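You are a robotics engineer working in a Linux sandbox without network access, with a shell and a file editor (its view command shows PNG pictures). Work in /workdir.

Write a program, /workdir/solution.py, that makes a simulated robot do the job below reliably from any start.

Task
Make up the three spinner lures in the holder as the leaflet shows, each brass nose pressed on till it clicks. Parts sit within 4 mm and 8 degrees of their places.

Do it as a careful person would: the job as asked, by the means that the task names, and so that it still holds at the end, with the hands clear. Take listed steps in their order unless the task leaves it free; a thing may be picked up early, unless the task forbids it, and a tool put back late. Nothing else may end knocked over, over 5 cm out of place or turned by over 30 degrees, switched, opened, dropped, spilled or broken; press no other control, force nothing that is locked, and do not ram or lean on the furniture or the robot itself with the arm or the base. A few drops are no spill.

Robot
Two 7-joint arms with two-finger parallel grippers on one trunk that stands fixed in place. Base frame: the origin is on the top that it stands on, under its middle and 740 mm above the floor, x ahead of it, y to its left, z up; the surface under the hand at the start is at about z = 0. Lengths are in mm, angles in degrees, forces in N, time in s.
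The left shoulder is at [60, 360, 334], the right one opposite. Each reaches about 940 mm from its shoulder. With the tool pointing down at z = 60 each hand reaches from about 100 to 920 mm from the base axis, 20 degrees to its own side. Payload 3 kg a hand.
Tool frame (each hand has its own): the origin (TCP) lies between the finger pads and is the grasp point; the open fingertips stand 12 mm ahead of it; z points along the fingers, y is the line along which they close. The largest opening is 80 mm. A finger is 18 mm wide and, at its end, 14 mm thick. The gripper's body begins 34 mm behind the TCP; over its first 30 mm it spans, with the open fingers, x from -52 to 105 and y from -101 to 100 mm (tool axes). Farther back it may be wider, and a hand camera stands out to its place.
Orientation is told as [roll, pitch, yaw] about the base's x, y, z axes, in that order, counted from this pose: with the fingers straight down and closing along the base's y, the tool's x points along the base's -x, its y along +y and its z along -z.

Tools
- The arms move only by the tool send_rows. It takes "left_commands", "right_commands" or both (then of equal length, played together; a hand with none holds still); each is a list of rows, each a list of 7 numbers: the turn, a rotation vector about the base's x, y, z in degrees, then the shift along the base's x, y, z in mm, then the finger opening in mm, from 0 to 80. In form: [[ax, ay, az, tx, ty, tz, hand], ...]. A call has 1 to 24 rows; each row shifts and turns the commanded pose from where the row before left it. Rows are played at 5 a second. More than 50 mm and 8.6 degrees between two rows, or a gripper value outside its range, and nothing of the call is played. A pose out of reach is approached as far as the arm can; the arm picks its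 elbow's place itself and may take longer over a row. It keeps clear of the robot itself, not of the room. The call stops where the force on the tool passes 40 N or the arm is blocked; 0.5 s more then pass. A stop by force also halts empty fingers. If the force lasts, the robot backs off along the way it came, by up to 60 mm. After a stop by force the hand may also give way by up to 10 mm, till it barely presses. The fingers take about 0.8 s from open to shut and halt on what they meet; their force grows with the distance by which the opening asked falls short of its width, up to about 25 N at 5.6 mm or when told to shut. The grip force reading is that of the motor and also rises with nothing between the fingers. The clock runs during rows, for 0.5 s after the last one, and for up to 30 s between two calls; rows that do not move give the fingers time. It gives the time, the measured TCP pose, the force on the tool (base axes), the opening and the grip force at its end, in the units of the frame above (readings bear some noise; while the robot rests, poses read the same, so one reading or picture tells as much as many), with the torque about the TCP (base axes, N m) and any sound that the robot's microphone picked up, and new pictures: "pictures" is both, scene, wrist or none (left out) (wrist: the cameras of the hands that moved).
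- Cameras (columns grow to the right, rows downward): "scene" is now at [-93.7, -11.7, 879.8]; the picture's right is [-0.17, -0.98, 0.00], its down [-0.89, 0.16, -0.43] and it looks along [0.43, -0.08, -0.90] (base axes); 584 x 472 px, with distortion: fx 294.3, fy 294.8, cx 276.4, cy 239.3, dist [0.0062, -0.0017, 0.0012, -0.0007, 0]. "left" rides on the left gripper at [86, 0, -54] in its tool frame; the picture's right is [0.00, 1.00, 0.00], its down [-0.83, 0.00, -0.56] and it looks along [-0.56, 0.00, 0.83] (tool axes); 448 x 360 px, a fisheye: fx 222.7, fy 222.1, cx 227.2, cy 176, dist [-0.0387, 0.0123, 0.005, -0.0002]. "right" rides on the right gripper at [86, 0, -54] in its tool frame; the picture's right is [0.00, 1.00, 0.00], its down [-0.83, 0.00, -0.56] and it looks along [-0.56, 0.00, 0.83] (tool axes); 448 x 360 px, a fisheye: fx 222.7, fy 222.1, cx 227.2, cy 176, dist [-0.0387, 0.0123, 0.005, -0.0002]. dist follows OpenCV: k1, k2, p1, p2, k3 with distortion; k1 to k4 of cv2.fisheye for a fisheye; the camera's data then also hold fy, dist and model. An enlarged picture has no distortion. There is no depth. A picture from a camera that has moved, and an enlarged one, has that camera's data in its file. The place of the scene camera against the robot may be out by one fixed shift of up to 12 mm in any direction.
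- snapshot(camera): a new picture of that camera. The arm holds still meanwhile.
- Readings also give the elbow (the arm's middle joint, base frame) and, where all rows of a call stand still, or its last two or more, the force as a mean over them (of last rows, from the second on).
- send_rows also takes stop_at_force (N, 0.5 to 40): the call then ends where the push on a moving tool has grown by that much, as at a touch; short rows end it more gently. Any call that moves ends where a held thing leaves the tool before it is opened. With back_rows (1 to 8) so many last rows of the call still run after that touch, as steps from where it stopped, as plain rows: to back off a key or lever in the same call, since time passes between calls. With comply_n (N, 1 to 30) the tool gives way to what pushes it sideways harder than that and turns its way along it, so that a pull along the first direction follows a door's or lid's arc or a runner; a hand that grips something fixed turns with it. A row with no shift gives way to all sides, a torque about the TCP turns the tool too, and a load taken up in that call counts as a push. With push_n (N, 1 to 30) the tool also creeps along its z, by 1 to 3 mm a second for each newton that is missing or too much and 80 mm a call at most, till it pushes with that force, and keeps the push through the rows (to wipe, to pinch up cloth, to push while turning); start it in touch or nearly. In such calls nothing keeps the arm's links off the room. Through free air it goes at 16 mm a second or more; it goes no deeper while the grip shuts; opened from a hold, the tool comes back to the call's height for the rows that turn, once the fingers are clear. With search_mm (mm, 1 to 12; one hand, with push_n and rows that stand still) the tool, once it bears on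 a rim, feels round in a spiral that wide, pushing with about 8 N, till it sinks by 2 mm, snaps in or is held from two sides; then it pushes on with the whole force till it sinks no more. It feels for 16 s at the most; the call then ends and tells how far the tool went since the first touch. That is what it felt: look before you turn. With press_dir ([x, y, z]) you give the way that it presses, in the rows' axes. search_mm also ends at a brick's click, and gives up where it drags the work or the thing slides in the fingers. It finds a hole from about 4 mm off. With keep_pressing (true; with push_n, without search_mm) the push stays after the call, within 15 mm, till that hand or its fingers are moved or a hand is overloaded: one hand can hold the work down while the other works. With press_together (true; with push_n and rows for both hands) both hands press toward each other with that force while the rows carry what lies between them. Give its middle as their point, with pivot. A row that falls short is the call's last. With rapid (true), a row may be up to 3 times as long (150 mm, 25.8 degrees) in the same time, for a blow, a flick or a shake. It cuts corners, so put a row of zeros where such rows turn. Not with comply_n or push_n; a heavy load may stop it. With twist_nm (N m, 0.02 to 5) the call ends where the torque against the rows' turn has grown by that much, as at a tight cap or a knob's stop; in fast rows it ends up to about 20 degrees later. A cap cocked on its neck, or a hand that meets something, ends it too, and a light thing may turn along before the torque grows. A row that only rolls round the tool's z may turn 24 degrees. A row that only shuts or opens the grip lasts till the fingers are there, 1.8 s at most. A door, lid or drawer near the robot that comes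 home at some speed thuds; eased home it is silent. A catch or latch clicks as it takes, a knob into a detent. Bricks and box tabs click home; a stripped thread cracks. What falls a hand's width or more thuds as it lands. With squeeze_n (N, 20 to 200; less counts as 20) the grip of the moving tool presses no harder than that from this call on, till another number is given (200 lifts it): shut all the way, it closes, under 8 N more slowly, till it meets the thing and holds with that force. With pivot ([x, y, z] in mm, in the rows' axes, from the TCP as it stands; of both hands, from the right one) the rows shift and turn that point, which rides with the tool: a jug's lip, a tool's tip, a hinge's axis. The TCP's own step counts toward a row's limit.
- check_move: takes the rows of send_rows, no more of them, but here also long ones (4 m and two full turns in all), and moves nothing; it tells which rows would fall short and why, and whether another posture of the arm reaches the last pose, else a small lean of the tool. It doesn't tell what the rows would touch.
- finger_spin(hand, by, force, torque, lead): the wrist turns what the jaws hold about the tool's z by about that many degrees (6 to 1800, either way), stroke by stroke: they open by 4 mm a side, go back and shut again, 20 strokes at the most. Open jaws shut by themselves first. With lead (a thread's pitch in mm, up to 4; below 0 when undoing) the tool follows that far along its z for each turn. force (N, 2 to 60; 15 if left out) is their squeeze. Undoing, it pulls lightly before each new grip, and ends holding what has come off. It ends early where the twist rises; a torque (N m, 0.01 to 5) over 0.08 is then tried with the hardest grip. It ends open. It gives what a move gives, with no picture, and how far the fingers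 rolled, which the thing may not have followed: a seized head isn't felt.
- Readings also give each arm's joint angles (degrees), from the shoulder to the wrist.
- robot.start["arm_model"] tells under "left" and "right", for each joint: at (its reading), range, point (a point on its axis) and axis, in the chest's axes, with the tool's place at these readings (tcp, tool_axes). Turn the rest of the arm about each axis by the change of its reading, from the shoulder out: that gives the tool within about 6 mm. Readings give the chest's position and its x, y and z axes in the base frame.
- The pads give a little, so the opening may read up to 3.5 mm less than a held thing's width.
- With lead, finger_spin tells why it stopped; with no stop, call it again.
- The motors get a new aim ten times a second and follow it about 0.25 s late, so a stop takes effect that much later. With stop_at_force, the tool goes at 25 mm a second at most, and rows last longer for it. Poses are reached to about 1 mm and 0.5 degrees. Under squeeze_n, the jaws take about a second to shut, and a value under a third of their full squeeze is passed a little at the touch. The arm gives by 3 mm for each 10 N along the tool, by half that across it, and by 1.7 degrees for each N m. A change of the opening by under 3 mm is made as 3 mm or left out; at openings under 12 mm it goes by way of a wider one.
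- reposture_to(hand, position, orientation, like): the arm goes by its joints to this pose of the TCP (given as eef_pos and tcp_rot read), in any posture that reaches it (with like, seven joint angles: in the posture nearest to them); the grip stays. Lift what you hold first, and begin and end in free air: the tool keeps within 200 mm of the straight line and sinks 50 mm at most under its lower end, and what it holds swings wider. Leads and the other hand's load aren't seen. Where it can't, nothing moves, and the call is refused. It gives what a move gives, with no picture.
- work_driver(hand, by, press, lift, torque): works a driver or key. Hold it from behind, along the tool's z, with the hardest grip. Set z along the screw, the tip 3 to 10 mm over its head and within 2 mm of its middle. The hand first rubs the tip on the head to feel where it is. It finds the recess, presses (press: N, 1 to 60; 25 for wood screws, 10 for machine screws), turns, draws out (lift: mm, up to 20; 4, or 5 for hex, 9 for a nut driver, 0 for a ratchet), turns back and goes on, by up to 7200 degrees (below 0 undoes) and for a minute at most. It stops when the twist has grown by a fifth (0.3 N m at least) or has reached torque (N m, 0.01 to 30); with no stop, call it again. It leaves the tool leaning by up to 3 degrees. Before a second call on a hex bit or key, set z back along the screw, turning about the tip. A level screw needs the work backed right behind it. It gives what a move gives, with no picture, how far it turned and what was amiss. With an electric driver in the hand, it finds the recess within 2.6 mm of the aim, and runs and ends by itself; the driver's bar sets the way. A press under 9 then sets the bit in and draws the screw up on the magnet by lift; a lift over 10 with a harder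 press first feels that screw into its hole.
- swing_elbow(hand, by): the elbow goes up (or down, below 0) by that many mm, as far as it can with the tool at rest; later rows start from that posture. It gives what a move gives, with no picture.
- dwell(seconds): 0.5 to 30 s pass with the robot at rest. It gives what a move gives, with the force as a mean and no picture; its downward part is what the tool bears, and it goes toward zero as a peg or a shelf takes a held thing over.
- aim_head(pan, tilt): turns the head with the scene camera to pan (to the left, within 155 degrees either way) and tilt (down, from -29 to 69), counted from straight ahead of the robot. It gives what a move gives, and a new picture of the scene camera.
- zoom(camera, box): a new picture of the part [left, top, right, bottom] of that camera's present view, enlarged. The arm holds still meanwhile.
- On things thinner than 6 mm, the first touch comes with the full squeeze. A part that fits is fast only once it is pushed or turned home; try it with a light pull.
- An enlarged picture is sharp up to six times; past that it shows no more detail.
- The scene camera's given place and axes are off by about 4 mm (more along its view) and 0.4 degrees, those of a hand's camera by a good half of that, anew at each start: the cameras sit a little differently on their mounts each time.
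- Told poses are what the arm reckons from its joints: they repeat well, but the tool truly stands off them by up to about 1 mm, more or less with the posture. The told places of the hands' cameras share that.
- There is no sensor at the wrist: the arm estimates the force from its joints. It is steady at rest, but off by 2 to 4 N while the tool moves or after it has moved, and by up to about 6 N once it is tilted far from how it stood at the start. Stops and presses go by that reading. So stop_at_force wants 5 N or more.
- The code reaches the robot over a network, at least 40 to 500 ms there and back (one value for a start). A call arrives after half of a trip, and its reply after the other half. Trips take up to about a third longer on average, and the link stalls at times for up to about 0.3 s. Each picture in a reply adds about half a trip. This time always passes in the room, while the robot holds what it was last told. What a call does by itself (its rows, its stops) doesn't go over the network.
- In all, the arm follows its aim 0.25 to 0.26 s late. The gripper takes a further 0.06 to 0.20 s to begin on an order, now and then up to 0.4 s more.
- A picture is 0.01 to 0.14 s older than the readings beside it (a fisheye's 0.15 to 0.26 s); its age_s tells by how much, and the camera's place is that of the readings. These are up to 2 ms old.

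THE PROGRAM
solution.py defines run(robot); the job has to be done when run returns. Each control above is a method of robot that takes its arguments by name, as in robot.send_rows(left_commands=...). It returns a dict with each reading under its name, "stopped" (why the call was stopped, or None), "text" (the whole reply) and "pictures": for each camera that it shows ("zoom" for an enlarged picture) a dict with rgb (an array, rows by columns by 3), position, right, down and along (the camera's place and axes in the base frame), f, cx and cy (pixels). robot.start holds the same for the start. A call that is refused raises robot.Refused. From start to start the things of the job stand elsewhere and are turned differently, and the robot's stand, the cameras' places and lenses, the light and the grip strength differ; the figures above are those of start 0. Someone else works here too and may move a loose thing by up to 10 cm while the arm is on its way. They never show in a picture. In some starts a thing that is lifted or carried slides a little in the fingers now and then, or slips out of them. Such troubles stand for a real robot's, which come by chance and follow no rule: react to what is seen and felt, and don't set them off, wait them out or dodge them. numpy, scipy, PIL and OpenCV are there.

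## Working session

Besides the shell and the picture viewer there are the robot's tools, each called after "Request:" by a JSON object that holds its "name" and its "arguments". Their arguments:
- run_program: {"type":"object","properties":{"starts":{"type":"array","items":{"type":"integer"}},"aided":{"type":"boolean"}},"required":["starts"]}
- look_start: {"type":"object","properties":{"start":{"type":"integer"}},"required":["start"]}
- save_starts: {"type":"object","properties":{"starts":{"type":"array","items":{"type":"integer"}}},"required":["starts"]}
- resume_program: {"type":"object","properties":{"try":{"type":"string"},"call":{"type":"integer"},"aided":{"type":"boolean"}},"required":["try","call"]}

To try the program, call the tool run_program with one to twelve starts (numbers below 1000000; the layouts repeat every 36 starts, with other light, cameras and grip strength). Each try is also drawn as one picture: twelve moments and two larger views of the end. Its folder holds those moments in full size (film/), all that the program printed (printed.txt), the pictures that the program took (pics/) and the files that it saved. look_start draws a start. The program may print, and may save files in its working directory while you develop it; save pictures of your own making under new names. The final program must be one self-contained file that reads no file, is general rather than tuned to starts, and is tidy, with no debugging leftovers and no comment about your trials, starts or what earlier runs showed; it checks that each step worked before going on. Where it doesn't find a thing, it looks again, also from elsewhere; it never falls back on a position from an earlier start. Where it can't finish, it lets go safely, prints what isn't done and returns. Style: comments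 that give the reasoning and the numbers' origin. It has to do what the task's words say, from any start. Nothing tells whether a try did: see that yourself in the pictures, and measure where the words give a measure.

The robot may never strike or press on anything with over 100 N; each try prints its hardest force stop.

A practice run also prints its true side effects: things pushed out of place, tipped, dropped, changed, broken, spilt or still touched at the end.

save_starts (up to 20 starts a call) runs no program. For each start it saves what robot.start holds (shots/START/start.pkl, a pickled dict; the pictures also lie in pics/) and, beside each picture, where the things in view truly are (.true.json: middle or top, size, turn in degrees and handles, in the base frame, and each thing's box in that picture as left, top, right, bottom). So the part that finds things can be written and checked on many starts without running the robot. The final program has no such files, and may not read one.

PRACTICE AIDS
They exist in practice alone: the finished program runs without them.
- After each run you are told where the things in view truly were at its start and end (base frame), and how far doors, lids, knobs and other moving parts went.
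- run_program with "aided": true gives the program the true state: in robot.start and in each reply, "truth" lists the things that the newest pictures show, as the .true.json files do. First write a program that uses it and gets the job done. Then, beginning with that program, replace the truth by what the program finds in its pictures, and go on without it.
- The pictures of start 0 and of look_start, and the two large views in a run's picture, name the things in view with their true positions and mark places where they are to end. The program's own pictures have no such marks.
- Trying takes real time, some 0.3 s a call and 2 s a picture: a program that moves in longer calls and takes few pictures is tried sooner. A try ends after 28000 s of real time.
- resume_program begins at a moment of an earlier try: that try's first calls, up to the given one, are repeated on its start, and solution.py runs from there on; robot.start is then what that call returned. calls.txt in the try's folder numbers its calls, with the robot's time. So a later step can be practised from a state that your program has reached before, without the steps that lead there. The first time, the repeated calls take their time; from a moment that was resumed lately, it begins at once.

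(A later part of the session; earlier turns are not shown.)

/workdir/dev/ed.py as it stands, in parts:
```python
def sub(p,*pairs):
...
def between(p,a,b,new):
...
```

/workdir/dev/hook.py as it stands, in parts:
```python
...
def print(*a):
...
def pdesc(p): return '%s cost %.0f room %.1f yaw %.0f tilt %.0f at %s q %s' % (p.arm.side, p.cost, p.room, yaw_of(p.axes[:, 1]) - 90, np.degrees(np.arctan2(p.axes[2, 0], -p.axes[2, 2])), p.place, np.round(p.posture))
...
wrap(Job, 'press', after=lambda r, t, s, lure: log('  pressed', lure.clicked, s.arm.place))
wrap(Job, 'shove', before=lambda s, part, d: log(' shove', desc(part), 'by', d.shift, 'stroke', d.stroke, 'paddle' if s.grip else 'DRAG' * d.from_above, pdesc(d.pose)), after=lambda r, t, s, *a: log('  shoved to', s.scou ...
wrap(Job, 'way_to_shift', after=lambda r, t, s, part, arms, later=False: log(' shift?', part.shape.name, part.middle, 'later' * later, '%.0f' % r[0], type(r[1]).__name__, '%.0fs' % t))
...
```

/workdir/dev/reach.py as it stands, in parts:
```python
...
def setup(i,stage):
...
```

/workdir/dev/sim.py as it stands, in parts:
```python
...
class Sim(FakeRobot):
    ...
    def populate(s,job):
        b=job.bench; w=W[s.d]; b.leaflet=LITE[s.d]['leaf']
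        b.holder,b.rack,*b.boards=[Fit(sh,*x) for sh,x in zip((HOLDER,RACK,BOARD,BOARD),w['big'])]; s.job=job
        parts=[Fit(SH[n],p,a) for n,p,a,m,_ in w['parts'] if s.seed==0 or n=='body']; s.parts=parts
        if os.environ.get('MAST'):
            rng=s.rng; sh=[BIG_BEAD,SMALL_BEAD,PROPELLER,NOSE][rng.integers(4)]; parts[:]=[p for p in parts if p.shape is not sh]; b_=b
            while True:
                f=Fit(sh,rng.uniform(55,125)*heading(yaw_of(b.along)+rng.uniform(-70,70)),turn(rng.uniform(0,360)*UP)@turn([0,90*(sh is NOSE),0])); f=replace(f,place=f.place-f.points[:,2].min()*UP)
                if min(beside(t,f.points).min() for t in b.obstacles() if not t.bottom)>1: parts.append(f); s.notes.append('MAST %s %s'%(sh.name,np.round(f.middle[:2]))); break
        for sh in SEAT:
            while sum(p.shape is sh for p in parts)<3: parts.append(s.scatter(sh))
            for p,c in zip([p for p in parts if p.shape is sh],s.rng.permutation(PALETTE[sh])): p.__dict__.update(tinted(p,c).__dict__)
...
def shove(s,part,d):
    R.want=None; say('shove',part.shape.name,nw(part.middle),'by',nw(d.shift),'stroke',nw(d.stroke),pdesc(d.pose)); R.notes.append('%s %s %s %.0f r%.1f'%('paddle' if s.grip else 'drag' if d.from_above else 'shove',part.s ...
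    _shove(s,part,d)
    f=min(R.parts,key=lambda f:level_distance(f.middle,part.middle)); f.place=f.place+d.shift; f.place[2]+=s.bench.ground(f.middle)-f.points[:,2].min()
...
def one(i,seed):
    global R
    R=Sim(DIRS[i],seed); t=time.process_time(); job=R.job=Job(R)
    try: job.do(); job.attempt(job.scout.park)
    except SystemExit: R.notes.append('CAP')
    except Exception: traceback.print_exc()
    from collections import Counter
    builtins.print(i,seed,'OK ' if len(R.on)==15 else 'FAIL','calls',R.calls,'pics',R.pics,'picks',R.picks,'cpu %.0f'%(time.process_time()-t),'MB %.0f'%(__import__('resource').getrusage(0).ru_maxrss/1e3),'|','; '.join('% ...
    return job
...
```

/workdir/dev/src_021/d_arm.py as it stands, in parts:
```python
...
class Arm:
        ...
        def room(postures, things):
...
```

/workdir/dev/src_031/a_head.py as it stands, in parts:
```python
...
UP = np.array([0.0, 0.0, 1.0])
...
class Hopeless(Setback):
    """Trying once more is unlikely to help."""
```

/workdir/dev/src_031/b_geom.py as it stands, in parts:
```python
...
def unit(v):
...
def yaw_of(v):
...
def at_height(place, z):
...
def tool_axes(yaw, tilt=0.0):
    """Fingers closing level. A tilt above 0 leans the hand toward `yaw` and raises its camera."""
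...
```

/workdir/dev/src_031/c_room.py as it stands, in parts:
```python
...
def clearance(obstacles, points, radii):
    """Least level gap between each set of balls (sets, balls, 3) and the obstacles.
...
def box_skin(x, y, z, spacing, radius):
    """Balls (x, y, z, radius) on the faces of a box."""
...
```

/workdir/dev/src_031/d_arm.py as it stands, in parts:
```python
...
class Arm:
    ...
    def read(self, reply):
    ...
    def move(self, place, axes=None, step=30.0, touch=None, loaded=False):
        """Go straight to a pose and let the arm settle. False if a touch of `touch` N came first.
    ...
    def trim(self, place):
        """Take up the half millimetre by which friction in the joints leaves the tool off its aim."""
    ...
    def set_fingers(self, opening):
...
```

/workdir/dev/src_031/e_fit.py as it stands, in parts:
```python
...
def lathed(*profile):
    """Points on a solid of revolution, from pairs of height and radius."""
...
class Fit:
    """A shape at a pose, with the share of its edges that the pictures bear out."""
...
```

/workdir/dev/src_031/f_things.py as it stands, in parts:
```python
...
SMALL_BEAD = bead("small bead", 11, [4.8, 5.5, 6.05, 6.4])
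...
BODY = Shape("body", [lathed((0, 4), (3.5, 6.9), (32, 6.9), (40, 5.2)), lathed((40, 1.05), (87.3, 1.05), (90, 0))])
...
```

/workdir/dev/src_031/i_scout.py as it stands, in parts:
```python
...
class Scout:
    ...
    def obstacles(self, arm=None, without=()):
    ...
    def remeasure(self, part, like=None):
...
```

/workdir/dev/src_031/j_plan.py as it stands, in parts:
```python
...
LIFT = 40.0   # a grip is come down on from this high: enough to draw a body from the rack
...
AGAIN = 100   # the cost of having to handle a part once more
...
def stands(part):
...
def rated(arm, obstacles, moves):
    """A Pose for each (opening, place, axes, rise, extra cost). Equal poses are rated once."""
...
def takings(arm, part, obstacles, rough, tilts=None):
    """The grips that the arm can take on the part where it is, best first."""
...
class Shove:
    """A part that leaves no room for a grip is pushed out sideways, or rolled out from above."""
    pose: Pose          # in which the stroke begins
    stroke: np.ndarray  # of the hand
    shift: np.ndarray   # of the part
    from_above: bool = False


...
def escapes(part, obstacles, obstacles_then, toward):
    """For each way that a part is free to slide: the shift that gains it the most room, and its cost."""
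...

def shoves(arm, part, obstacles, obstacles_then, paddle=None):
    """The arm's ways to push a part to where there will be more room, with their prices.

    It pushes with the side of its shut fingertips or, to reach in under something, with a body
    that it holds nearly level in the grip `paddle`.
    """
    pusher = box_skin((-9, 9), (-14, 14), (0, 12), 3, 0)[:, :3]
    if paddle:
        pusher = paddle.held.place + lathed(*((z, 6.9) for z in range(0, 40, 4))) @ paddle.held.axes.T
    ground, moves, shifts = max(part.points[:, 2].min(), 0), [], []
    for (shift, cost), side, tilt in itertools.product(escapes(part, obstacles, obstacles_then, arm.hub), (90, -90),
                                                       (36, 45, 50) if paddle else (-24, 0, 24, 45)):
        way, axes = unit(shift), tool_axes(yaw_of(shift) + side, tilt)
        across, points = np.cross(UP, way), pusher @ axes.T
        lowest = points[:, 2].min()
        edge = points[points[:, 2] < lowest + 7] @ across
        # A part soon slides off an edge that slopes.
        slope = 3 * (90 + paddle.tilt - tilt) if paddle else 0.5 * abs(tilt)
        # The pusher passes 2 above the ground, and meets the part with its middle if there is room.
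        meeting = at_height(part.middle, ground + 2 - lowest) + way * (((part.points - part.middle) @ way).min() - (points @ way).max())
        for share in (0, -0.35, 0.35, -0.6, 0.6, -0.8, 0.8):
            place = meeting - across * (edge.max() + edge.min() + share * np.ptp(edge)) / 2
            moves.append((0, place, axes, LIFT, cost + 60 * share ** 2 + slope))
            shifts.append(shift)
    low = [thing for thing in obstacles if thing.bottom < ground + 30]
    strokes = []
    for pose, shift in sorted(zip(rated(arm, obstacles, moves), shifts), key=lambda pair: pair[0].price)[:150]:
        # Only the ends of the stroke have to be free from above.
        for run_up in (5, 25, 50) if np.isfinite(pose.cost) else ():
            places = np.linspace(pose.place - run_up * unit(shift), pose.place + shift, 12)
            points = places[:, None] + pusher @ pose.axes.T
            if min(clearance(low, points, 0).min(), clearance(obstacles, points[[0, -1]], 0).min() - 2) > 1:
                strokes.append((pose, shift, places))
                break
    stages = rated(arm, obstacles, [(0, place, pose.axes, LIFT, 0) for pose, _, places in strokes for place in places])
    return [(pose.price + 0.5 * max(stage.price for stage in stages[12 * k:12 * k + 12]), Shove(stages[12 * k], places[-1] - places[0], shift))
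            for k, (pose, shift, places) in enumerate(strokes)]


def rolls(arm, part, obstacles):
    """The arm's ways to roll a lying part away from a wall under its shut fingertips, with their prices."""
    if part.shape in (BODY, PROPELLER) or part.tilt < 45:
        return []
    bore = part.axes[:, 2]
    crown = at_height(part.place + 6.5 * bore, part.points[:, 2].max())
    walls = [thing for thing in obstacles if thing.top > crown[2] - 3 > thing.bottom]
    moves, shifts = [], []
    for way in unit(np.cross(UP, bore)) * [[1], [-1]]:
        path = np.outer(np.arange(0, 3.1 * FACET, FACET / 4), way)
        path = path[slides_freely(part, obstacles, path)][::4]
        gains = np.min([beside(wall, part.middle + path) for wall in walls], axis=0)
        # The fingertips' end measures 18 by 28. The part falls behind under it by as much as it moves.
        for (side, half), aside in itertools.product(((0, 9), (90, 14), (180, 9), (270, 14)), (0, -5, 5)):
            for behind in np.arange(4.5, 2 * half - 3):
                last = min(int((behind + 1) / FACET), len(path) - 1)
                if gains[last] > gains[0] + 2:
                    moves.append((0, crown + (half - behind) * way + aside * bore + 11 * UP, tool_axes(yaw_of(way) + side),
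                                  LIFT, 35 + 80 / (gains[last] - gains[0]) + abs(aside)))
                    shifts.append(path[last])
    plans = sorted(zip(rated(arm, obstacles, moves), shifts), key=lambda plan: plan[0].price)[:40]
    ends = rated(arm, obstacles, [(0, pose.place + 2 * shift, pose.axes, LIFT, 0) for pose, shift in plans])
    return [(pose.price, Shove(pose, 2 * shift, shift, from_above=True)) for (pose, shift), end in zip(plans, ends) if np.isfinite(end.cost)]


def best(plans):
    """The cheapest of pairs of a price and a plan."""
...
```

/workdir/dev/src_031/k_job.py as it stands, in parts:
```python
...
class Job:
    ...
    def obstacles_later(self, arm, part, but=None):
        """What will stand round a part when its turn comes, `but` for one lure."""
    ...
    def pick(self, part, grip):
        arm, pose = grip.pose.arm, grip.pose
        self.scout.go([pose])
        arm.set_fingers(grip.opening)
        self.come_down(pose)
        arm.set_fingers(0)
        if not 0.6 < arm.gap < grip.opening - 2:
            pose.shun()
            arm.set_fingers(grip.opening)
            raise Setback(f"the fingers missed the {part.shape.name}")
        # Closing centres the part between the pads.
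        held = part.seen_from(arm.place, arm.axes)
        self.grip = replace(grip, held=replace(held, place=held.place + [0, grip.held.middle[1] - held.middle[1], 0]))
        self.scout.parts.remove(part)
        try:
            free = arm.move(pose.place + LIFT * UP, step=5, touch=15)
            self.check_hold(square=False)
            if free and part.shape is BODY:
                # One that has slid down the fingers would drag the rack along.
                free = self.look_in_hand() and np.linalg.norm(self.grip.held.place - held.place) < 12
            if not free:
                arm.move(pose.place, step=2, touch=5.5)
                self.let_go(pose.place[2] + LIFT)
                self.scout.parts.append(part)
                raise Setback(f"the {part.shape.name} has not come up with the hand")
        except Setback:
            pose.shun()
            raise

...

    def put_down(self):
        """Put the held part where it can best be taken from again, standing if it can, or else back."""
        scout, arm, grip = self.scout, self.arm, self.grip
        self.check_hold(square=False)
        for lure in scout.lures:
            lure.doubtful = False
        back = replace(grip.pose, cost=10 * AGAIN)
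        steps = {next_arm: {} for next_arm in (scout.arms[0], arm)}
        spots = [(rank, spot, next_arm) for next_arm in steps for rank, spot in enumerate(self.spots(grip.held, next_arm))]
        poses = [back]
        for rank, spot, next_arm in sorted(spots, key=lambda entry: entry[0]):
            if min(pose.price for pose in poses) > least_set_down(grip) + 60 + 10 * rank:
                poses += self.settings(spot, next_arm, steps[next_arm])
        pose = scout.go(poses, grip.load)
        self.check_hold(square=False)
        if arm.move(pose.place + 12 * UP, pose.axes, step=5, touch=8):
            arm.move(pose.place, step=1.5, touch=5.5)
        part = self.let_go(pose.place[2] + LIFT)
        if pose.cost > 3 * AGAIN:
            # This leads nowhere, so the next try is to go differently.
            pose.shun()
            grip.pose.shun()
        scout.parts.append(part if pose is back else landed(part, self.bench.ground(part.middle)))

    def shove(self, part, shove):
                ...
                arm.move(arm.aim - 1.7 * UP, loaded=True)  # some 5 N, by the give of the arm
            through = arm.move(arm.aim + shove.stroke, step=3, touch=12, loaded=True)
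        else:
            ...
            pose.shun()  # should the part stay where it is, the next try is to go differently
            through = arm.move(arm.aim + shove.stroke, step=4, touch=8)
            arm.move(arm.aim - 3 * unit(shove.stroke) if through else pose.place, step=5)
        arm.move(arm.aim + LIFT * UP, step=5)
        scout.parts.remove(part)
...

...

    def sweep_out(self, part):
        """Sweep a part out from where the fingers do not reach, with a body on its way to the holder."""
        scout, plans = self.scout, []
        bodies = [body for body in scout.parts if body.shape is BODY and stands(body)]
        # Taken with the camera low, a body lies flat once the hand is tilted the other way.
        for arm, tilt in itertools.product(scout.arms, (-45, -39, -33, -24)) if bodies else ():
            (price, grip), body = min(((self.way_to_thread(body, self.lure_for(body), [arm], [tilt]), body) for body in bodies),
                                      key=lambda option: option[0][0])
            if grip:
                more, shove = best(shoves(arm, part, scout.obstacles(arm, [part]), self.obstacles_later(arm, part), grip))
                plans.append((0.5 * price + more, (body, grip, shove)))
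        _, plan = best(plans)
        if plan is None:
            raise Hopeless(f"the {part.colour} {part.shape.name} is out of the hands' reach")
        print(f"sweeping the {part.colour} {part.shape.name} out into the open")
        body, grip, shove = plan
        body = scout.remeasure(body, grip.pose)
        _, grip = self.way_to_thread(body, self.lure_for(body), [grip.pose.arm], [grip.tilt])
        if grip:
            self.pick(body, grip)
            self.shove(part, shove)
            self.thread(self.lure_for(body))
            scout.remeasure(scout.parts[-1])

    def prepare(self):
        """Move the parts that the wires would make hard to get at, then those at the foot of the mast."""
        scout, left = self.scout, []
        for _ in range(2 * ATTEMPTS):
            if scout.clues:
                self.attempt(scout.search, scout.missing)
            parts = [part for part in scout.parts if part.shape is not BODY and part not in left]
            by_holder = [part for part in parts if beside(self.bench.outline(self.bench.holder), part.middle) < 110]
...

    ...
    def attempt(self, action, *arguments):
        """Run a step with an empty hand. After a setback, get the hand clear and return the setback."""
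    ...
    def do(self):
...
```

```bash
cd /workdir && cat dev/ed.py && python - <<'EOF'
exec(open('/workdir/dev/ed.py').read())
between('j_plan.py','def shoves(arm','def rolls(arm','''def shoves(arm, part, obstacles, obstacles_then, paddle=None):
    """The arm's ways to push a part to where there will be more room, with their prices.

    It pushes with the side of its shut fingertips or, to reach in under something, with a body
    that it holds nearly level in the grip `paddle`.
    """
    # Each manner: the hand's yaw from the way of the stroke, its tilt, and the cost. A part soon
    # slides off an edge that slopes, or off a paddle whose tip does not lead.
    if paddle:
        pusher = paddle.held.place + lathed((0, 4), *((z, 6.9) for z in np.arange(3.5, 40, 4))) @ paddle.held.axes.T
        manners = [(side, 90 + paddle.tilt - slope, 3 * slope + 105 - abs(side))
                   for side in (90, -90, 105, -105) for slope in (7, 12, 21) if slope >= 40 + paddle.tilt]
    else:
        pusher = box_skin((-9, 9), (-14, 14), (0, 12), 3, 0)[:, :3]
        manners = [(side, tilt, 0.5 * abs(tilt)) for side in (90, -90) for tilt in (-24, 0, 24, 45)]
    ground, moves, shifts = max(part.points[:, 2].min(), 0), [], []
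    for (shift, cost), (side, tilt, more) in itertools.product(escapes(part, obstacles, obstacles_then, arm.hub), manners):
        way, axes = unit(shift), tool_axes(yaw_of(shift) + side, tilt)
        across, points = np.cross(UP, way), pusher @ axes.T
        lowest = points[:, 2].min()
        edge = points[points[:, 2] < lowest + 6] @ across
        # The pusher passes 2 above the ground, and meets the part with its middle if there is room.
        meeting = at_height(part.middle, ground + 2 - lowest) + way * (((part.points - part.middle) @ way).min() - (points @ way).max())
        for share in (0, -0.35, 0.35, -0.6, 0.6, -0.8, 0.8):
            place = meeting - across * (edge.max() + edge.min() + share * np.ptp(edge)) / 2
            moves.append((0, place, axes, LIFT, cost + more + 60 * share ** 2))
            shifts.append(shift)
    low = [thing for thing in obstacles if thing.bottom < ground + 30]
    strokes = []
    for pose, shift in sorted(zip(rated(arm, obstacles, moves), shifts), key=lambda pair: pair[0].price)[:150]:
        # Only the ends of the stroke have to be free from above, so it may begin further back or out.
        back, out = -unit(shift), np.cross(pose.axes[:, 1], UP)
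        for run_up, inset in ((4, 0), (25, 0), (50, 0), (4, 45)) if np.isfinite(pose.cost) else ():
            turning = pose.place + run_up * back
            places = np.vstack([np.linspace(turning + inset * out, turning, 3), np.linspace(turning, pose.place + shift, 10)[1:]])
            points = places[:, None] + pusher @ pose.axes.T
            if min(clearance(low, points, 0).min(), clearance(obstacles, points[[0, -1]], 0).min() - 2) > 1:
                strokes.append((pose, shift, places))
                break
    stages = rated(arm, obstacles, [(0, place, pose.axes, LIFT, 0) for pose, _, places in strokes for place in places])
    return [(pose.price + 0.5 * max(stage.price for stage in stages[12 * k:12 * k + 12]), Shove(stages[12 * k], places[[2, -1]], shift))
            for k, (pose, shift, places) in enumerate(strokes)]


''')
sub('j_plan.py',('''    pose: Pose          # in which the stroke begins
    stroke: np.ndarray  # of the hand
''','''    pose: Pose          # into which the hand comes down
    stroke: np.ndarray  # the places where the hand begins and ends its stroke
'''),('Shove(pose, 2 * shift, shift, from_above=True)) for (pose, shift), end in zip(plans, ends) if np.isfinite(end.cost)]',
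'''Shove(pose, np.array([pose.place, end.place]), shift, from_above=True))
            for (pose, shift), end in zip(plans, ends) if np.isfinite(end.cost)]'''))
sub('k_job.py',('''        arm.set_fingers(0)
        if shove.from_above:''','''        arm.set_fingers(0)
        begin, end = shove.stroke
        if shove.from_above:'''),
('through = arm.move(arm.aim + shove.stroke, step=3','through = arm.move(arm.aim + end - begin, step=3'),
('''            through = arm.move(arm.aim + shove.stroke, step=4, touch=8)
            arm.move(arm.aim - 3 * unit(shove.stroke) if through else pose.place, step=5)
''','''            through = arm.move(begin, step=3, touch=7)
            if through:
                arm.trim(begin)
                through = arm.move(arm.aim + end - begin, step=4, touch=8)
                arm.move(end - 3 * unit(end - begin) if through else begin, step=5)
            if not through:
                arm.move(pose.place, step=5)
'''),
('''    def put_down(self):
        """Put the held part where it can best be taken from again, standing if it can, or else back."""''',
'''    def put_down(self, elsewhere=True):
        """Put the held part back or `elsewhere`: where it can best be taken from again, standing if it can."""'''),
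('''        back = replace(grip.pose, cost=10 * AGAIN)
        steps = {next_arm: {} for next_arm in (scout.arms[0], arm)}
''','''        back = replace(grip.pose, cost=10 * AGAIN * elsewhere)
        steps = {next_arm: {} for next_arm in (scout.arms[0], arm) if elsewhere}
'''))
between('k_job.py','    def sweep_out(self','    def prepare(self','''    def sweep_out(self, part):
        """Sweep a part out from where the fingers do not reach, with a body that is borrowed from the rack."""
        scout, plans, onward = self.scout, [], {}

        def paddles(arm, bodies, tilt):
            return [(grip.pose.price, (body, grip)) for body in bodies if body.shape is BODY and stands(body)
                    for grip in takings(arm, body, scout.obstacles(arm, [body]), False, [tilt])]

        # Taken with the camera low, a body lies flat once the hand is tilted the other way.
        for arm, tilt in itertools.product(scout.arms, (-45, -39, -33, -24)):
            price, paddle = best(paddles(arm, scout.parts, tilt))
            for more, shove in shoves(arm, part, scout.obstacles(arm, [part]), self.obstacles_later(arm, part), paddle[1]) if paddle else ():
                key, swept = tuple(np.round(shove.shift)), replace(part, place=part.place + shove.shift)
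                if key not in onward:
                    onward[key] = min([2 * AGAIN] + [grip.pose.price for other in scout.arms
                                                     for grip in takings(other, swept, scout.obstacles(other, [part]), True)])
                plans.append((0.3 * price + more + onward[key], (*paddle, shove)))
        _, plan = best(plans)
        if plan is None:
            raise Hopeless(f"the {part.colour} {part.shape.name} is out of the hands' reach")
        print(f"sweeping the {part.colour} {part.shape.name} out into the open")
        body, grip, shove = plan
        _, paddle = best(paddles(grip.pose.arm, [scout.remeasure(body, grip.pose)], grip.tilt))
        if paddle:
            self.pick(*paddle)
            self.shove(part, shove)
            swept = scout.parts[-1]
            self.put_down(elsewhere=False)
            scout.remeasure(swept)

''')
EOF
sed -i "s/'stroke',nw(d.stroke)/'stroke',d.stroke.round().tolist(),s.grip and s.grip.tilt/" dev/sim.py; sed -i "s/'stroke', d.stroke, /'stroke', d.stroke.round(1).tolist(), /" dev/hook.py; time V=1 python dev/sim.py 19:0 2>&1 | cut -c1-250 | head -30
```

```text
def sub(p,*pairs):
    p='/workdir/src/'+p; s=open(p).read()
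    for a,b in pairs:
        assert s.count(a)==1,(p,a,s.count(a)); s=s.replace(a,b)
    open(p,'w').write(s)
def between(p,a,b,new):
    p='/workdir/src/'+p; s=open(p).read(); i=s.index(a); j=s.index(b,i) if b else len(s); open(p,'w').write(s[:i]+new+s[j:])
[151] PRINT moving the brass nose to where there is more room
[160] shove nose [ 43 407] by [-8  7] stroke [[314.0, -261.0, 24.0], [312.0, -282.0, 24.0]] None left cost 53 room 12.0 yaw -6 tilt 0 nw [ 37 407] q [68. 42.  0. 98. -0. 40. 62.]
[172] PRINT moving the brass nose to where there is more room
[177] pick nose tilt 90 [ 35 413] open 17 left cost 42 room 5.0 yaw -6 tilt -0 nw [ 32 409] q [68. 44.  0. 96. -0. 40. 63.]
[185]   to left cost 151 room 15.0 yaw 30 tilt 0 nw [114 193] q [ 70.  16.  -1. 147.   0.  17.  99.]
[201] pick body tilt 0 [224 439] open 14 left cost 7 room 15.0 yaw -210 tilt 0 nw [224 439] q [  51.   35.   -0.  103.    0.   42. -159.]
[209]   to left cost 7 room 15.0 yaw -225 tilt -0 nw [ 90 341] q [  66.   27.   -0.  119.    0.   35. -160.]
[224] PRINT yellow lure: yellow body in place
[229] pick body tilt 0 [223 491] open 14 left cost 7 room 15.0 yaw -210 tilt -0 nw [223 491] q [  51.   43.   -0.   88.    0.   49. -159.]
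[237]   to left cost 7 room 15.0 yaw -225 tilt -0 nw [ 90 401] q [  64.   34.    0.  105.   -0.   41. -161.]
[252] PRINT green lure: green body in place
[257] pick body tilt 0 [225 388] open 14 left cost 7 room 15.0 yaw -210 tilt 0 nw [225 388] q [  52.   28.   -0.  115.    0.   37. -158.]
[266]   to left cost 7 room 15.0 yaw -105 tilt -0 nw [ 90 461] q [ 62.  43.  -0.  89.   0.  48. -43.]
[281] PRINT blue lure: blue body in place
[291] pick big bead tilt 0 [162 582] open 28 right cost 15 room 15.0 yaw 45 tilt 24 nw [162 582] q [ 11.  26.  -0. 127. -17.  49. -20.]
[299]   to right cost 18 room 15.0 yaw 68 tilt 24 nw [ 90 341] q [ 41.  -5.   0. 159. -14.  49. -16.]
[314] PRINT yellow lure: red big bead in place
[320] pick big bead tilt 0 [ 71 745] open 28 right cost 14 room 15.0 yaw -210 tilt -24 nw [ 71 745] q [ -14.   34.    0.  111.    7.   58. -170.]
[328]   to right cost 27 room 9.7 yaw -136 tilt -24 nw [ 90 401] q [  29.   -2.    0.  155.   -8.   51. -189.]
[343] PRINT green lure: orange big bead in place
[353] pick big bead tilt 0 [  7 376] open 28 left cost 31 room 6.6 yaw 30 tilt -0 nw [  7 376] q [ 73.  41.  -2. 102.   2.  37. 100.]
[363]   to left cost 15 room 15.0 yaw -226 tilt 0 nw [ 90 461] q [  62.   41.    0.   89.   -0.   49. -163.]
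[378] PRINT blue lure: pink big bead in place
[387] pick propeller tilt 0 [239 643] open 23 right cost 9 room 11.2 yaw -192 tilt 0 nw [239 643] q [   8.   31.    0.  122.    0.   27. -161.]
[394]   to right cost 60 room 15.0 yaw -180 tilt 0 nw [210 615] q [   8.   26.    0.  131.   -0.   23. -172.]
[404] pick propeller tilt 0 [210 615] open 23 right cost 14 room 15.0 yaw 0 tilt 24 nw [210 615] q [  7.  34.  -0. 111.   4.  59.   5.]
[412]   to right cost 38 room 15.0 yaw -225 tilt 24 nw [ 90 341] q [ 41. -12.   0. 170. -51.  31. -47.]
[427] PRINT yellow lure: gold propeller in place
[436] pick propeller tilt 0 [303 115] open 23 left cost 23 room 15.0 yaw -108 tilt 12 nw [303 115] q [ 41.   8.   1. 162. -36.  19. -30.]
[445]   to left cost 8 room 15.0 yaw -45 tilt 12 nw [ 90 401] q [63. 38.  0. 94.  4. 60. 16.]
real	1m13.409s
user	1m13.029s
sys	0m0.407s
```

```bash
cd /workdir && python - <<'EOF'
s=open('dev/sim.py').read()
s=s.replace("        if os.environ.get('MAST'):","""        if os.environ.get('AT'):
            parts[:]=[p for p in parts if p.shape is not SMALL_BEAD]; parts.append(Fit(SMALL_BEAD,np.array([*eval(os.environ['AT']),0.]),np.eye(3)))
        if os.environ.get('MAST'):""")
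s=s.replace("    try: job.do(); job.attempt(job.scout.park)","    if os.environ.get('PREP'): job.advance=lambda *a:sys.exit()\n    try: job.do(); job.attempt(job.scout.park)")
open('dev/sim.py','w').write(s)
EOF
(PREP=1 AT=59.2,-7.5 V=1 python dev/sim.py 19:0 2>&1 | cut -c1-280 | tail -8) & (PREP=1 AT=48,-54 V=1 python dev/sim.py 19:0 2>&1 | cut -c1-280 | tail -8 > /tmp/b.txt); wait; cat /tmp/b.txt
```

```text
[206] pick body tilt 0 [225 388] open 14 left cost 26 room 15.0 yaw -90 tilt -33 nw [225 388] q [  53.   25.    0.  123.   77.   20. -109.]
[213] shove small bead [37 47] by [-64  64] stroke [[115.0, 71.0, 32.0], [115.0, -69.0, 32.0]] -33 left cost 19 room 15.0 yaw 15 tilt 36 nw [131  31] q [ 68.   4.  -0. 164.  67.  39.  20.]
[216]   to left cost 19 room 15.0 yaw 15 tilt 36 nw [131  31] q [ 68.   4.  -0. 164.  67.  39.  20.]
[226]   to left cost 0 room 15.0 yaw -90 tilt -33 nw [225 388] q [  53.   25.    0.  123.   77.   20. -109.]
[236] PRINT moving the yellow small bead to where there is more room
[241] pick small bead tilt 0 [-27 111] open 25 left cost 26 room 7.7 yaw -30 tilt 36 nw [-27 111] q [ 82.  27.  -0. 127.  34.  56.  25.]
[248]   to left cost 26 room 15.0 yaw -45 tilt 36 nw [240 180] q [ 52.  25.  -0. 130.   5.  61.   3.]
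19 0 FAIL calls 257 pics 47 picks 3 cpu 69 MB 189 | moving the brass nose to where there is more room x2; drag nose [ 43 407] 53 r12.0; sweeping the yellow small bead out into the open; paddle small bead [37 47] 19 r15.0; moving the yellow small bead to where there is more room; 
[356] PRINT moving the yellow small bead to where there is more room
[361] pick small bead tilt 0 [-80  92] open 25 right cost 50 room 6.5 yaw -105 tilt 24 nw [-80  92] q [  99.    2.   -1.  170. -145.   16.  -12.]
[361] PRINT no arm finds a way there
[362] PRINT the yellow small bead is out of the hands' reach
[362] PRINT moving the yellow small bead to where there is more room
[367] pick small bead tilt 0 [-80  92] open 25 right cost 50 room 6.5 yaw -105 tilt 24 nw [-80  92] q [  99.    2.   -1.  170. -145.   16.  -12.]
[367] PRINT no arm finds a way there
19 0 FAIL calls 368 pics 87 picks 2 cpu 522 MB 248 | moving the brass nose to where there is more room x2; drag nose [ 43 407] 53 r12.0; sweeping the yellow small bead out into the open; paddle small bead [-4 72] 9 r15.0; moving the yellow small bead to where there is more room x
```

```bash
cd /workdir && cat > dev/pad.py <<'EOF'
exec(open('/workdir/dev/reach.py').read().split("if __name__=='__main__':\n    i,stage")[0])
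i=int(sys.argv[1]); job=setup(i,0); sc=scout=job.scout; print=builtins.print
part=Fit(SMALL_BEAD,np.array([*eval(sys.argv[2]),0.]),np.eye(3)); sc.parts.append(part)
for arm,tilt in itertools.product(sc.arms,(-45,-39,-33,-24)):
    price,paddle=best([(g.pose.price,(b,g)) for b in sc.parts if b.shape is BODY for g in takings(arm,b,sc.obstacles(arm,[b]),False,[tilt])])
    print(arm.side,tilt,'%.0f'%price,paddle and pdesc(paddle[1].pose))
    if not paddle: continue
    t=time.process_time(); S=sorted(shoves(arm,part,sc.obstacles(arm,[part]),job.obstacles_later(arm,part),paddle[1]),key=lambda p:p[0]); seen=set()
    for p,s in S:
        k=(tuple(s.shift.round()),round(np.degrees(np.arctan2(s.pose.axes[2,0],-s.pose.axes[2,2]))))
        if k in seen or not np.isfinite(p): continue
        seen.add(k); print('   %.0f'%p,s.shift.round(),s.pose.place.round(),s.stroke.round().tolist(),pdesc(s.pose).split(' nw')[0])
    print('   ',len(S),'%.1fs'%(time.process_time()-t))
print([(s.round().tolist(),round(c)) for s,c in escapes(part,sc.obstacles(arm,[part]),job.obstacles_later(arm,part),sc.arms[0].hub)])
EOF
python dev/pad.py 19 59.2,-7.5 > /tmp/a.txt & python dev/pad.py 19 48,-54 > /tmp/b.txt; wait; cat /tmp/a.txt /tmp/b.txt
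```

```text
left -45 42 left cost 42 room 15.0 yaw -90 tilt -45 nw [225 388] q [  50.   26.    0.  123.  101.   27. -133.]
    0 0.3s
left -39 33 left cost 33 room 15.0 yaw -90 tilt -39 nw [225 388] q [  52.   25.    0.  122.   91.   23. -122.]
   213 [ -0. -90.   0.] [119.  56.  32.] [[119.0, 56.0, 32.0], [119.0, -84.0, 32.0]] left cost 25 room 6.3 yaw -0 tilt 30
   244 [-23. -87.   0.] [133.  38.  32.] [[133.0, 38.0, 32.0], [97.0, -97.0, 32.0]] left cost 12 room 10.3 yaw -15 tilt 30
   246 [ 0. 90.  0.] [119. -46.  32.] [[119.0, -46.0, 32.0], [119.0, 69.0, 32.0]] left cost 18 room 6.3 yaw 0 tilt 30
   248 [23. 87.  0.] [107. -60.  32.] [[107.0, -60.0, 32.0], [137.0, 51.0, 32.0]] left cost 27 room 3.9 yaw -15 tilt 30
   280 [45. 78.  0.] [ 93. -71.  32.] [[93.0, -71.0, 32.0], [151.0, 28.0, 32.0]] left cost 39 room 2.7 yaw -30 tilt 30
    26 0.8s
left -33 26 left cost 26 room 15.0 yaw -90 tilt -33 nw [225 388] q [  53.   25.    0.  123.   77.   20. -109.]
   175 [ -0. -90.   0.] [115.  71.  32.] [[115.0, 71.0, 32.0], [115.0, -69.0, 32.0]] left cost 19 room 15.0 yaw 15 tilt 36
   188 [-23. -87.   0.] [133.  54.  32.] [[133.0, 54.0, 32.0], [97.0, -81.0, 32.0]] left cost 12 room 15.0 yaw 0 tilt 36
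   188 [ 23. -87.   0.] [95. 84. 32.] [[95.0, 84.0, 32.0], [131.0, -52.0, 32.0]] left cost 25 room 15.0 yaw 30 tilt 36
   192 [23. 87.  0.] [ 99. -74.  32.] [[99.0, -74.0, 32.0], [129.0, 37.0, 32.0]] left cost 8 room 15.0 yaw -30 tilt 36
   203 [ 0. 90.  0.] [115. -61.  32.] [[115.0, -61.0, 32.0], [115.0, 54.0, 32.0]] left cost 9 room 15.0 yaw -15 tilt 36
   205 [45. 78.  0.] [  70. -105.   32.] [[70.0, -105.0, 32.0], [140.0, 16.0, 32.0]] left cost 32 room 8.9 yaw -45 tilt 36
    26 1.5s
left -24 16 left cost 16 room 15.0 yaw -105 tilt -24 nw [225 388] q [ 51.  26.  -0. 121.  48.  26. -97.]
   171 [ -0. -90.   0.] [115.  71.  32.] [[115.0, 71.0, 32.0], [115.0, -69.0, 32.0]] left cost 17 room 15.0 yaw 15 tilt 45
   184 [-23. -87.   0.] [133.  54.  32.] [[133.0, 54.0, 32.0], [97.0, -81.0, 32.0]] left cost 9 room 15.0 yaw 0 tilt 45
   186 [ 23. -87.   0.] [95. 84. 32.] [[95.0, 84.0, 32.0], [131.0, -52.0, 32.0]] left cost 24 room 15.0 yaw 30 tilt 45
   189 [23. 87.  0.] [ 99. -74.  32.] [[99.0, -74.0, 32.0], [129.0, 37.0, 32.0]] left cost 8 room 15.0 yaw -30 tilt 45
   199 [ 0. 90.  0.] [115. -61.  32.] [[115.0, -61.0, 32.0], [115.0, 54.0, 32.0]] left cost 9 room 15.0 yaw -15 tilt 45
   217 [45. 78.  0.] [ 85. -84.  32.] [[85.0, -84.0, 32.0], [142.0, 15.0, 32.0]] left cost 22 room 15.0 yaw -45 tilt 45
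    28 1.3s
right -45 38 right cost 38 room 15.0 yaw -195 tilt -45 nw [223 491] q [  13.   30.    0.  111.   20.   81. -163.]
    0 0.3s
right -39 30 right cost 30 room 15.0 yaw -195 tilt -39 nw [223 491] q [  14.   27.   -0.  115.   19.   74. -162.]
   306 [45. 78.  0.] [ 93. -71.  32.] [[93.0, -71.0, 32.0], [151.0, 28.0, 32.0]] right cost 56 room 2.6 yaw -30 tilt 30
    21 0.6s
right -33 21 right cost 21 room 15.0 yaw -195 tilt -33 nw [223 491] q [  15.   24.   -0.  120.   17.   67. -161.]
   213 [23. 87.  0.] [ 99. -74.  32.] [[99.0, -74.0, 32.0], [129.0, 37.0, 32.0]] right cost 24 room 15.0 yaw -30 tilt 36
   250 [45. 78.  0.] [ 93. -71.  32.] [[93.0, -71.0, 32.0], [151.0, 28.0, 32.0]] right cost 24 room 15.0 yaw -30 tilt 36
    23 1.2s
right -24 14 right cost 14 room 14.7 yaw -165 tilt -24 nw [223 491] q [  20.   21.    0.  124.    2.   60. -176.]
   211 [23. 87.  0.] [ 99. -74.  32.] [[99.0, -74.0, 32.0], [129.0, 37.0, 32.0]] right cost 23 room 15.0 yaw -30 tilt 45
   249 [45. 78.  0.] [ 93. -71.  32.] [[93.0, -71.0, 32.0], [151.0, 28.0, 32.0]] right cost 23 room 15.0 yaw -30 tilt 45
    23 0.8s
[([30.0, 0.0, 0.0], 106), ([41.0, 11.0, 0.0], 99), ([52.0, 30.0, 0.0], 94), ([64.0, 64.0, 0.0], 86), ([45.0, 78.0, 0.0], 97), ([23.0, 87.0, 0.0], 106), ([0.0, 90.0, 0.0], 115), ([-23.0, -87.0, 0.0], 100), ([-0.0, -90.0, 0.0], 83), ([23.0, -87.0, 0.0], 73), ([45.0, -78.0, 0.0], 68), ([38.0, -38.0, 0.0], 93), ([21.0, -12.0, 0.0], 113), ([23.0, -6.0, 0.0], 111)]
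left -45 42 left cost 42 room 15.0 yaw -90 tilt -45 nw [225 388] q [  50.   26.    0.  123.  101.   27. -133.]
   162 [-21. -12.   0.] [104. -83.  17.] [[104.0, -83.0, 17.0], [79.0, -97.0, 17.0]] left cost 8 room 15.0 yaw -45 tilt 38
   169 [-21. -12.   0.] [ 133. -112.   22.] [[101.0, -80.0, 22.0], [77.0, -94.0, 22.0]] left cost 8 room 15.0 yaw -45 tilt 33
   185 [12. 21.  0.] [  74. -107.   22.] [[74.0, -107.0, 22.0], [88.0, -83.0, 22.0]] left cost 25 room 8.3 yaw -45 tilt 33
   190 [ 6. 23.  0.] [  95. -101.   17.] [[95.0, -101.0, 17.0], [103.0, -74.0, 17.0]] left cost 11 room 10.7 yaw -30 tilt 38
   192 [-47. -47.   0.] [113. -72.  22.] [[113.0, -72.0, 22.0], [64.0, -121.0, 22.0]] left cost 16 room 7.1 yaw -30 tilt 33
   200 [ 6. 23.  0.] [  96. -101.   22.] [[96.0, -101.0, 22.0], [103.0, -74.0, 22.0]] left cost 8 room 14.7 yaw -30 tilt 33
   208 [12. 21.  0.] [ 91. -99.  17.] [[91.0, -99.0, 17.0], [105.0, -74.0, 17.0]] left cost 20 room 5.4 yaw -30 tilt 38
   235 [12. 21.  0.] [  82. -111.   32.] [[82.0, -111.0, 32.0], [96.0, -87.0, 32.0]] left cost 17 room 10.3 yaw -45 tilt 24
   238 [-21. -12.   0.] [105. -88.  32.] [[105.0, -88.0, 32.0], [81.0, -102.0, 32.0]] left cost 12 room 9.2 yaw -45 tilt 24
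    79 1.5s
left -39 33 left cost 33 room 15.0 yaw -90 tilt -39 nw [225 388] q [  52.   25.    0.  122.   91.   23. -122.]
   169 [-21. -12.   0.] [ 133. -112.   22.] [[101.0, -80.0, 22.0], [77.0, -94.0, 22.0]] left cost 21 room 15.0 yaw -45 tilt 39
   180 [ 6. 23.  0.] [  92. -100.   22.] [[92.0, -100.0, 22.0], [99.0, -73.0, 22.0]] left cost 8 room 15.0 yaw -30 tilt 39
   182 [-47. -47.   0.] [110. -69.  22.] [[110.0, -69.0, 22.0], [61.0, -119.0, 22.0]] left cost 15 room 7.4 yaw -30 tilt 39
   183 [12. 21.  0.] [ 83. -94.  22.] [[83.0, -94.0, 22.0], [97.0, -70.0, 22.0]] left cost 8 room 15.0 yaw -30 tilt 39
   190 [-21. -12.   0.] [102. -83.  32.] [[102.0, -83.0, 32.0], [78.0, -97.0, 32.0]] left cost 8 room 15.0 yaw -45 tilt 30
   194 [-47. -47.   0.] [108. -68.  32.] [[108.0, -68.0, 32.0], [58.0, -117.0, 32.0]] left cost 9 room 12.8 yaw -30 tilt 30
   198 [12. 21.  0.] [  77. -108.   32.] [[77.0, -108.0, 32.0], [91.0, -84.0, 32.0]] left cost 11 room 9.8 yaw -45 tilt 30
   205 [ 6. 23.  0.] [ 90. -99.  32.] [[90.0, -99.0, 32.0], [97.0, -72.0, 32.0]] left cost 8 room 15.0 yaw -30 tilt 30
   206 [-23. -87.   0.] [110. -53.  32.] [[110.0, -53.0, 32.0], [86.0, -144.0, 32.0]] left cost 26 room 4.2 yaw -15 tilt 30
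   211 [-39. -68.   0.] [115. -55.  32.] [[115.0, -55.0, 32.0], [74.0, -126.0, 32.0]] left cost 12 room 9.4 yaw -15 tilt 30
    92 1.7s
left -33 26 left cost 26 room 15.0 yaw -90 tilt -33 nw [225 388] q [  53.   25.    0.  123.   77.   20. -109.]
   167 [-23. -87.   0.] [147. -63.  32.] [[104.0, -51.0, 32.0], [80.0, -142.0, 32.0]] left cost 8 room 15.0 yaw -15 tilt 36
   175 [-39. -68.   0.] [112. -54.  32.] [[112.0, -54.0, 32.0], [71.0, -125.0, 32.0]] left cost 9 room 15.0 yaw -15 tilt 36
   191 [-21. -12.   0.] [ 133. -112.   22.] [[101.0, -80.0, 22.0], [77.0, -94.0, 22.0]] left cost 48 room 4.1 yaw -45 tilt 45
   193 [-21. -12.   0.] [102. -83.  32.] [[102.0, -83.0, 32.0], [78.0, -97.0, 32.0]] left cost 8 room 15.0 yaw -45 tilt 36
   193 [-47. -47.   0.] [108. -68.  32.] [[108.0, -68.0, 32.0], [58.0, -117.0, 32.0]] left cost 8 room 15.0 yaw -30 tilt 36
   199 [ 6. 23.  0.] [ 90. -99.  32.] [[90.0, -99.0, 32.0], [97.0, -72.0, 32.0]] left cost 8 room 15.0 yaw -30 tilt 36
   203 [ 6. 23.  0.] [  96. -101.   22.] [[96.0, -101.0, 22.0], [103.0, -74.0, 22.0]] left cost 11 room 11.2 yaw -30 tilt 45
   210 [12. 21.  0.] [ 85. -96.  32.] [[85.0, -96.0, 32.0], [99.0, -71.0, 32.0]] left cost 8 room 15.0 yaw -30 tilt 36
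   221 [12. 21.  0.] [ 91. -99.  22.] [[91.0, -99.0, 22.0], [105.0, -75.0, 22.0]] left cost 18 room 6.0 yaw -30 tilt 45
   258 [-23.  -6.   0.] [ 92. -92.  32.] [[92.0, -92.0, 32.0], [65.0, -99.0, 32.0]] left cost 27 room 15.0 yaw -60 tilt 36
    84 1.7s
left -24 16 left cost 16 room 15.0 yaw -105 tilt -24 nw [225 388] q [ 51.  26.  -0. 121.  48.  26. -97.]
   168 [-23. -87.   0.] [147. -63.  32.] [[104.0, -51.0, 32.0], [80.0, -142.0, 32.0]] left cost 9 room 15.0 yaw -15 tilt 45
   175 [-39. -68.   0.] [112. -53.  32.] [[112.0, -53.0, 32.0], [71.0, -124.0, 32.0]] left cost 9 room 15.0 yaw -15 tilt 45
   199 [ 6. 23.  0.] [ 90. -99.  32.] [[90.0, -99.0, 32.0], [97.0, -72.0, 32.0]] left cost 8 room 15.0 yaw -30 tilt 45
   204 [-47. -47.   0.] [108. -67.  32.] [[108.0, -67.0, 32.0], [58.0, -117.0, 32.0]] left cost 8 room 15.0 yaw -30 tilt 45
   211 [12. 21.  0.] [ 85. -96.  32.] [[85.0, -96.0, 32.0], [99.0, -71.0, 32.0]] left cost 8 room 15.0 yaw -30 tilt 45
   214 [-21. -12.   0.] [102. -82.  32.] [[102.0, -82.0, 32.0], [78.0, -96.0, 32.0]] left cost 12 room 15.0 yaw -45 tilt 45
    64 1.1s
right -45 38 right cost 38 room 15.0 yaw -195 tilt -45 nw [223 491] q [  13.   30.    0.  111.   20.   81. -163.]
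   216 [ 6. 23.  0.] [  95. -101.   17.] [[95.0, -101.0, 17.0], [103.0, -74.0, 17.0]] right cost 29 room 10.7 yaw -30 tilt 38
   236 [12. 21.  0.] [ 91. -99.  17.] [[91.0, -99.0, 17.0], [105.0, -74.0, 17.0]] right cost 38 room 5.4 yaw -30 tilt 38
   241 [-23.  -6.   0.] [ 93. -96.  32.] [[93.0, -96.0, 32.0], [66.0, -103.0, 32.0]] right cost 33 room 12.5 yaw -60 tilt 24
   290 [-21. -12.   0.] [ 88. -88.  32.] [[88.0, -88.0, 32.0], [63.0, -102.0, 32.0]] right cost 51 room 3.8 yaw -60 tilt 24
    57 1.1s
right -39 30 right cost 30 room 15.0 yaw -195 tilt -39 nw [223 491] q [  14.   27.   -0.  115.   19.   74. -162.]
   212 [12. 21.  0.] [ 83. -94.  22.] [[83.0, -94.0, 22.0], [97.0, -70.0, 22.0]] right cost 26 room 15.0 yaw -30 tilt 39
   222 [ 6. 23.  0.] [ 98. -85.  22.] [[98.0, -85.0, 22.0], [105.0, -58.0, 22.0]] right cost 21 room 14.5 yaw -15 tilt 39
   283 [ 6. 23.  0.] [101. -86.  32.] [[101.0, -86.0, 32.0], [108.0, -59.0, 32.0]] right cost 33 room 6.5 yaw -15 tilt 30
    51 1.1s
right -33 21 right cost 21 room 15.0 yaw -195 tilt -33 nw [223 491] q [  15.   24.   -0.  120.   17.   67. -161.]
   228 [ 6. 23.  0.] [  96. -101.   22.] [[96.0, -101.0, 22.0], [103.0, -74.0, 22.0]] right cost 28 room 11.3 yaw -30 tilt 45
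   237 [ 6. 23.  0.] [ 95. -84.  32.] [[95.0, -84.0, 32.0], [102.0, -57.0, 32.0]] right cost 23 room 15.0 yaw -15 tilt 36
   248 [12. 21.  0.] [ 91. -99.  22.] [[91.0, -99.0, 22.0], [105.0, -75.0, 22.0]] right cost 36 room 6.0 yaw -30 tilt 45
    42 1.0s
right -24 14 right cost 14 room 14.7 yaw -165 tilt -24 nw [223 491] q [  20.   21.    0.  124.    2.   60. -176.]
   168 [-23. -87.   0.] [113. -38.  32.] [[113.0, -38.0, 32.0], [88.0, -128.0, 32.0]] right cost 9 room 15.0 yaw 0 tilt 45
   234 [ 6. 23.  0.] [ 95. -84.  32.] [[95.0, -84.0, 32.0], [102.0, -57.0, 32.0]] right cost 20 room 15.0 yaw -15 tilt 45
    31 0.7s
[([54.0, 0.0, 0.0], 87), ([46.0, 12.0, 0.0], 97), ([42.0, 24.0, 0.0], 107), ([42.0, 42.0, 0.0], 113), ([12.0, 21.0, 0.0], 120), ([6.0, 23.0, 0.0], 124), ([-24.0, 0.0, 0.0], 126), ([-23.0, -6.0, 0.0], 121), ([-21.0, -12.0, 0.0], 114), ([-47.0, -47.0, 0.0], 108), ([-39.0, -68.0, 0.0], 91), ([-23.0, -87.0, 0.0], 70), ([-0.0, -90.0, 0.0], 56), ([23.0, -87.0, 0.0], 44), ([45.0, -78.0, 0.0], 39), ([64.0, -64.0, 0.0], 40), ([68.0, -39.0, 0.0], 53), ([58.0, -16.0, 0.0], 72)]
```

```bash
cd /workdir && python - <<'EOF'
exec(open('/workdir/dev/ed.py').read())
between('j_plan.py',"    # Each manner: the hand's yaw","        way, axes = unit(shift), tool_axes(yaw_of(shift) + side, tilt)",'''    # The tilts come with a cost, for a part soon slides off an edge that slopes.
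    if paddle:
        pusher = paddle.held.place + lathed((0, 4), *((z, 6.9) for z in np.arange(3.5, 40, 4))) @ paddle.held.axes.T
        tilts = [(90 + paddle.tilt - slope, 2 * slope) for slope in (7, 12, 17, 21) if slope >= 40 + paddle.tilt]
        shares = np.linspace(-0.7, 0.7, 15)
    else:
        pusher = box_skin((-9, 9), (-14, 14), (0, 12), 3, 0)[:, :3]
        tilts = [(tilt, 0.5 * abs(tilt)) for tilt in (-24, 0, 24, 45)]
        shares = (0, -0.35, 0.35, -0.6, 0.6, -0.8, 0.8)
    ground, moves, shifts = max(part.points[:, 2].min(), 0), [], []
    for (shift, cost), side, (tilt, more) in itertools.product(escapes(part, obstacles, obstacles_then, arm.hub), (90, -90), tilts):
''')
sub('j_plan.py',("for share in (0, -0.35, 0.35, -0.6, 0.6, -0.8, 0.8):","for share in shares:"),("lowest + 6]","lowest + 7]"),("[:150]","[:300]"),
(".min() - 2) > 1:",".min() - 2.5) > 0.5:"))
EOF
python dev/pad.py 19 59.2,-7.5 | cut -c1-170 | head -30
```

```text
left -45 42 left cost 42 room 15.0 yaw -90 tilt -45 nw [225 388] q [  50.   26.    0.  123.  101.   27. -133.]
    0 0.3s
left -39 33 left cost 33 room 15.0 yaw -90 tilt -39 nw [225 388] q [  52.   25.    0.  122.   91.   23. -122.]
   174 [ -0. -90.   0.] [118.  56.  32.] [[118.0, 56.0, 32.0], [118.0, -84.0, 32.0]] left cost 27 room 5.4 yaw -0 tilt 30
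   205 [-23. -87.   0.] [134.  38.  32.] [[134.0, 38.0, 32.0], [98.0, -97.0, 32.0]] left cost 11 room 11.5 yaw -15 tilt 30
   207 [ 0. 90.  0.] [118. -46.  32.] [[118.0, -46.0, 32.0], [118.0, 69.0, 32.0]] left cost 21 room 5.4 yaw 0 tilt 30
   210 [23. 87.  0.] [107. -60.  32.] [[107.0, -60.0, 32.0], [137.0, 51.0, 32.0]] left cost 26 room 4.1 yaw -15 tilt 30
   257 [45. 78.  0.] [ 93. -71.  32.] [[93.0, -71.0, 32.0], [150.0, 29.0, 32.0]] left cost 55 room 1.9 yaw -30 tilt 30
    22 0.8s
left -33 26 left cost 26 room 15.0 yaw -90 tilt -33 nw [225 388] q [  53.   25.    0.  123.   77.   20. -109.]
   143 [ -0. -90.   0.] [115.  56.  32.] [[115.0, 56.0, 32.0], [115.0, -84.0, 32.0]] left cost 14 room 15.0 yaw -0 tilt 36
   158 [-23. -87.   0.] [129.  39.  32.] [[129.0, 39.0, 32.0], [93.0, -96.0, 32.0]] left cost 9 room 15.0 yaw -15 tilt 36
   162 [ 23. -87.   0.] [101.  69.  32.] [[101.0, 69.0, 32.0], [137.0, -66.0, 32.0]] left cost 20 room 15.0 yaw 15 tilt 36
   163 [23. 87.  0.] [ 96. -83.  32.] [[96.0, -83.0, 32.0], [133.0, 52.0, 32.0]] left cost 9 room 15.0 yaw -15 tilt 36
   175 [45. 78.  0.] [ 79. -92.  32.] [[79.0, -92.0, 32.0], [149.0, 29.0, 32.0]] left cost 8 room 15.0 yaw -30 tilt 36
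   176 [ 0. 90.  0.] [115. -46.  32.] [[115.0, -46.0, 32.0], [115.0, 69.0, 32.0]] left cost 9 room 15.0 yaw 0 tilt 36
    28 2.1s
left -24 16 left cost 16 room 15.0 yaw -105 tilt -24 nw [225 388] q [ 51.  26.  -0. 121.  48.  26. -97.]
   141 [ -0. -90.   0.] [115.  56.  32.] [[115.0, 56.0, 32.0], [115.0, -84.0, 32.0]] left cost 10 room 15.0 yaw -0 tilt 45
   155 [ 23. -87.   0.] [101.  69.  32.] [[101.0, 69.0, 32.0], [137.0, -66.0, 32.0]] left cost 18 room 15.0 yaw 15 tilt 45
   158 [-23. -87.   0.] [129.  39.  32.] [[129.0, 39.0, 32.0], [93.0, -96.0, 32.0]] left cost 9 room 15.0 yaw -15 tilt 45
   163 [23. 87.  0.] [ 97. -83.  32.] [[97.0, -83.0, 32.0], [133.0, 52.0, 32.0]] left cost 9 room 15.0 yaw -15 tilt 45
   174 [45. 78.  0.] [ 79. -92.  32.] [[79.0, -92.0, 32.0], [149.0, 29.0, 32.0]] left cost 8 room 15.0 yaw -30 tilt 45
   174 [ 0. 90.  0.] [115. -46.  32.] [[115.0, -46.0, 32.0], [115.0, 69.0, 32.0]] left cost 9 room 15.0 yaw 0 tilt 45
    28 1.9s
right -45 38 right cost 38 room 15.0 yaw -195 tilt -45 nw [223 491] q [  13.   30.    0.  111.   20.   81. -163.]
    0 0.3s
right -39 30 right cost 30 room 15.0 yaw -195 tilt -39 nw [223 491] q [  14.   27.   -0.  115.   19.   74. -162.]
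    20 0.7s
right -33 21 right cost 21 room 15.0 yaw -195 tilt -33 nw [223 491] q [  15.   24.   -0.  120.   17.   67. -161.]
```

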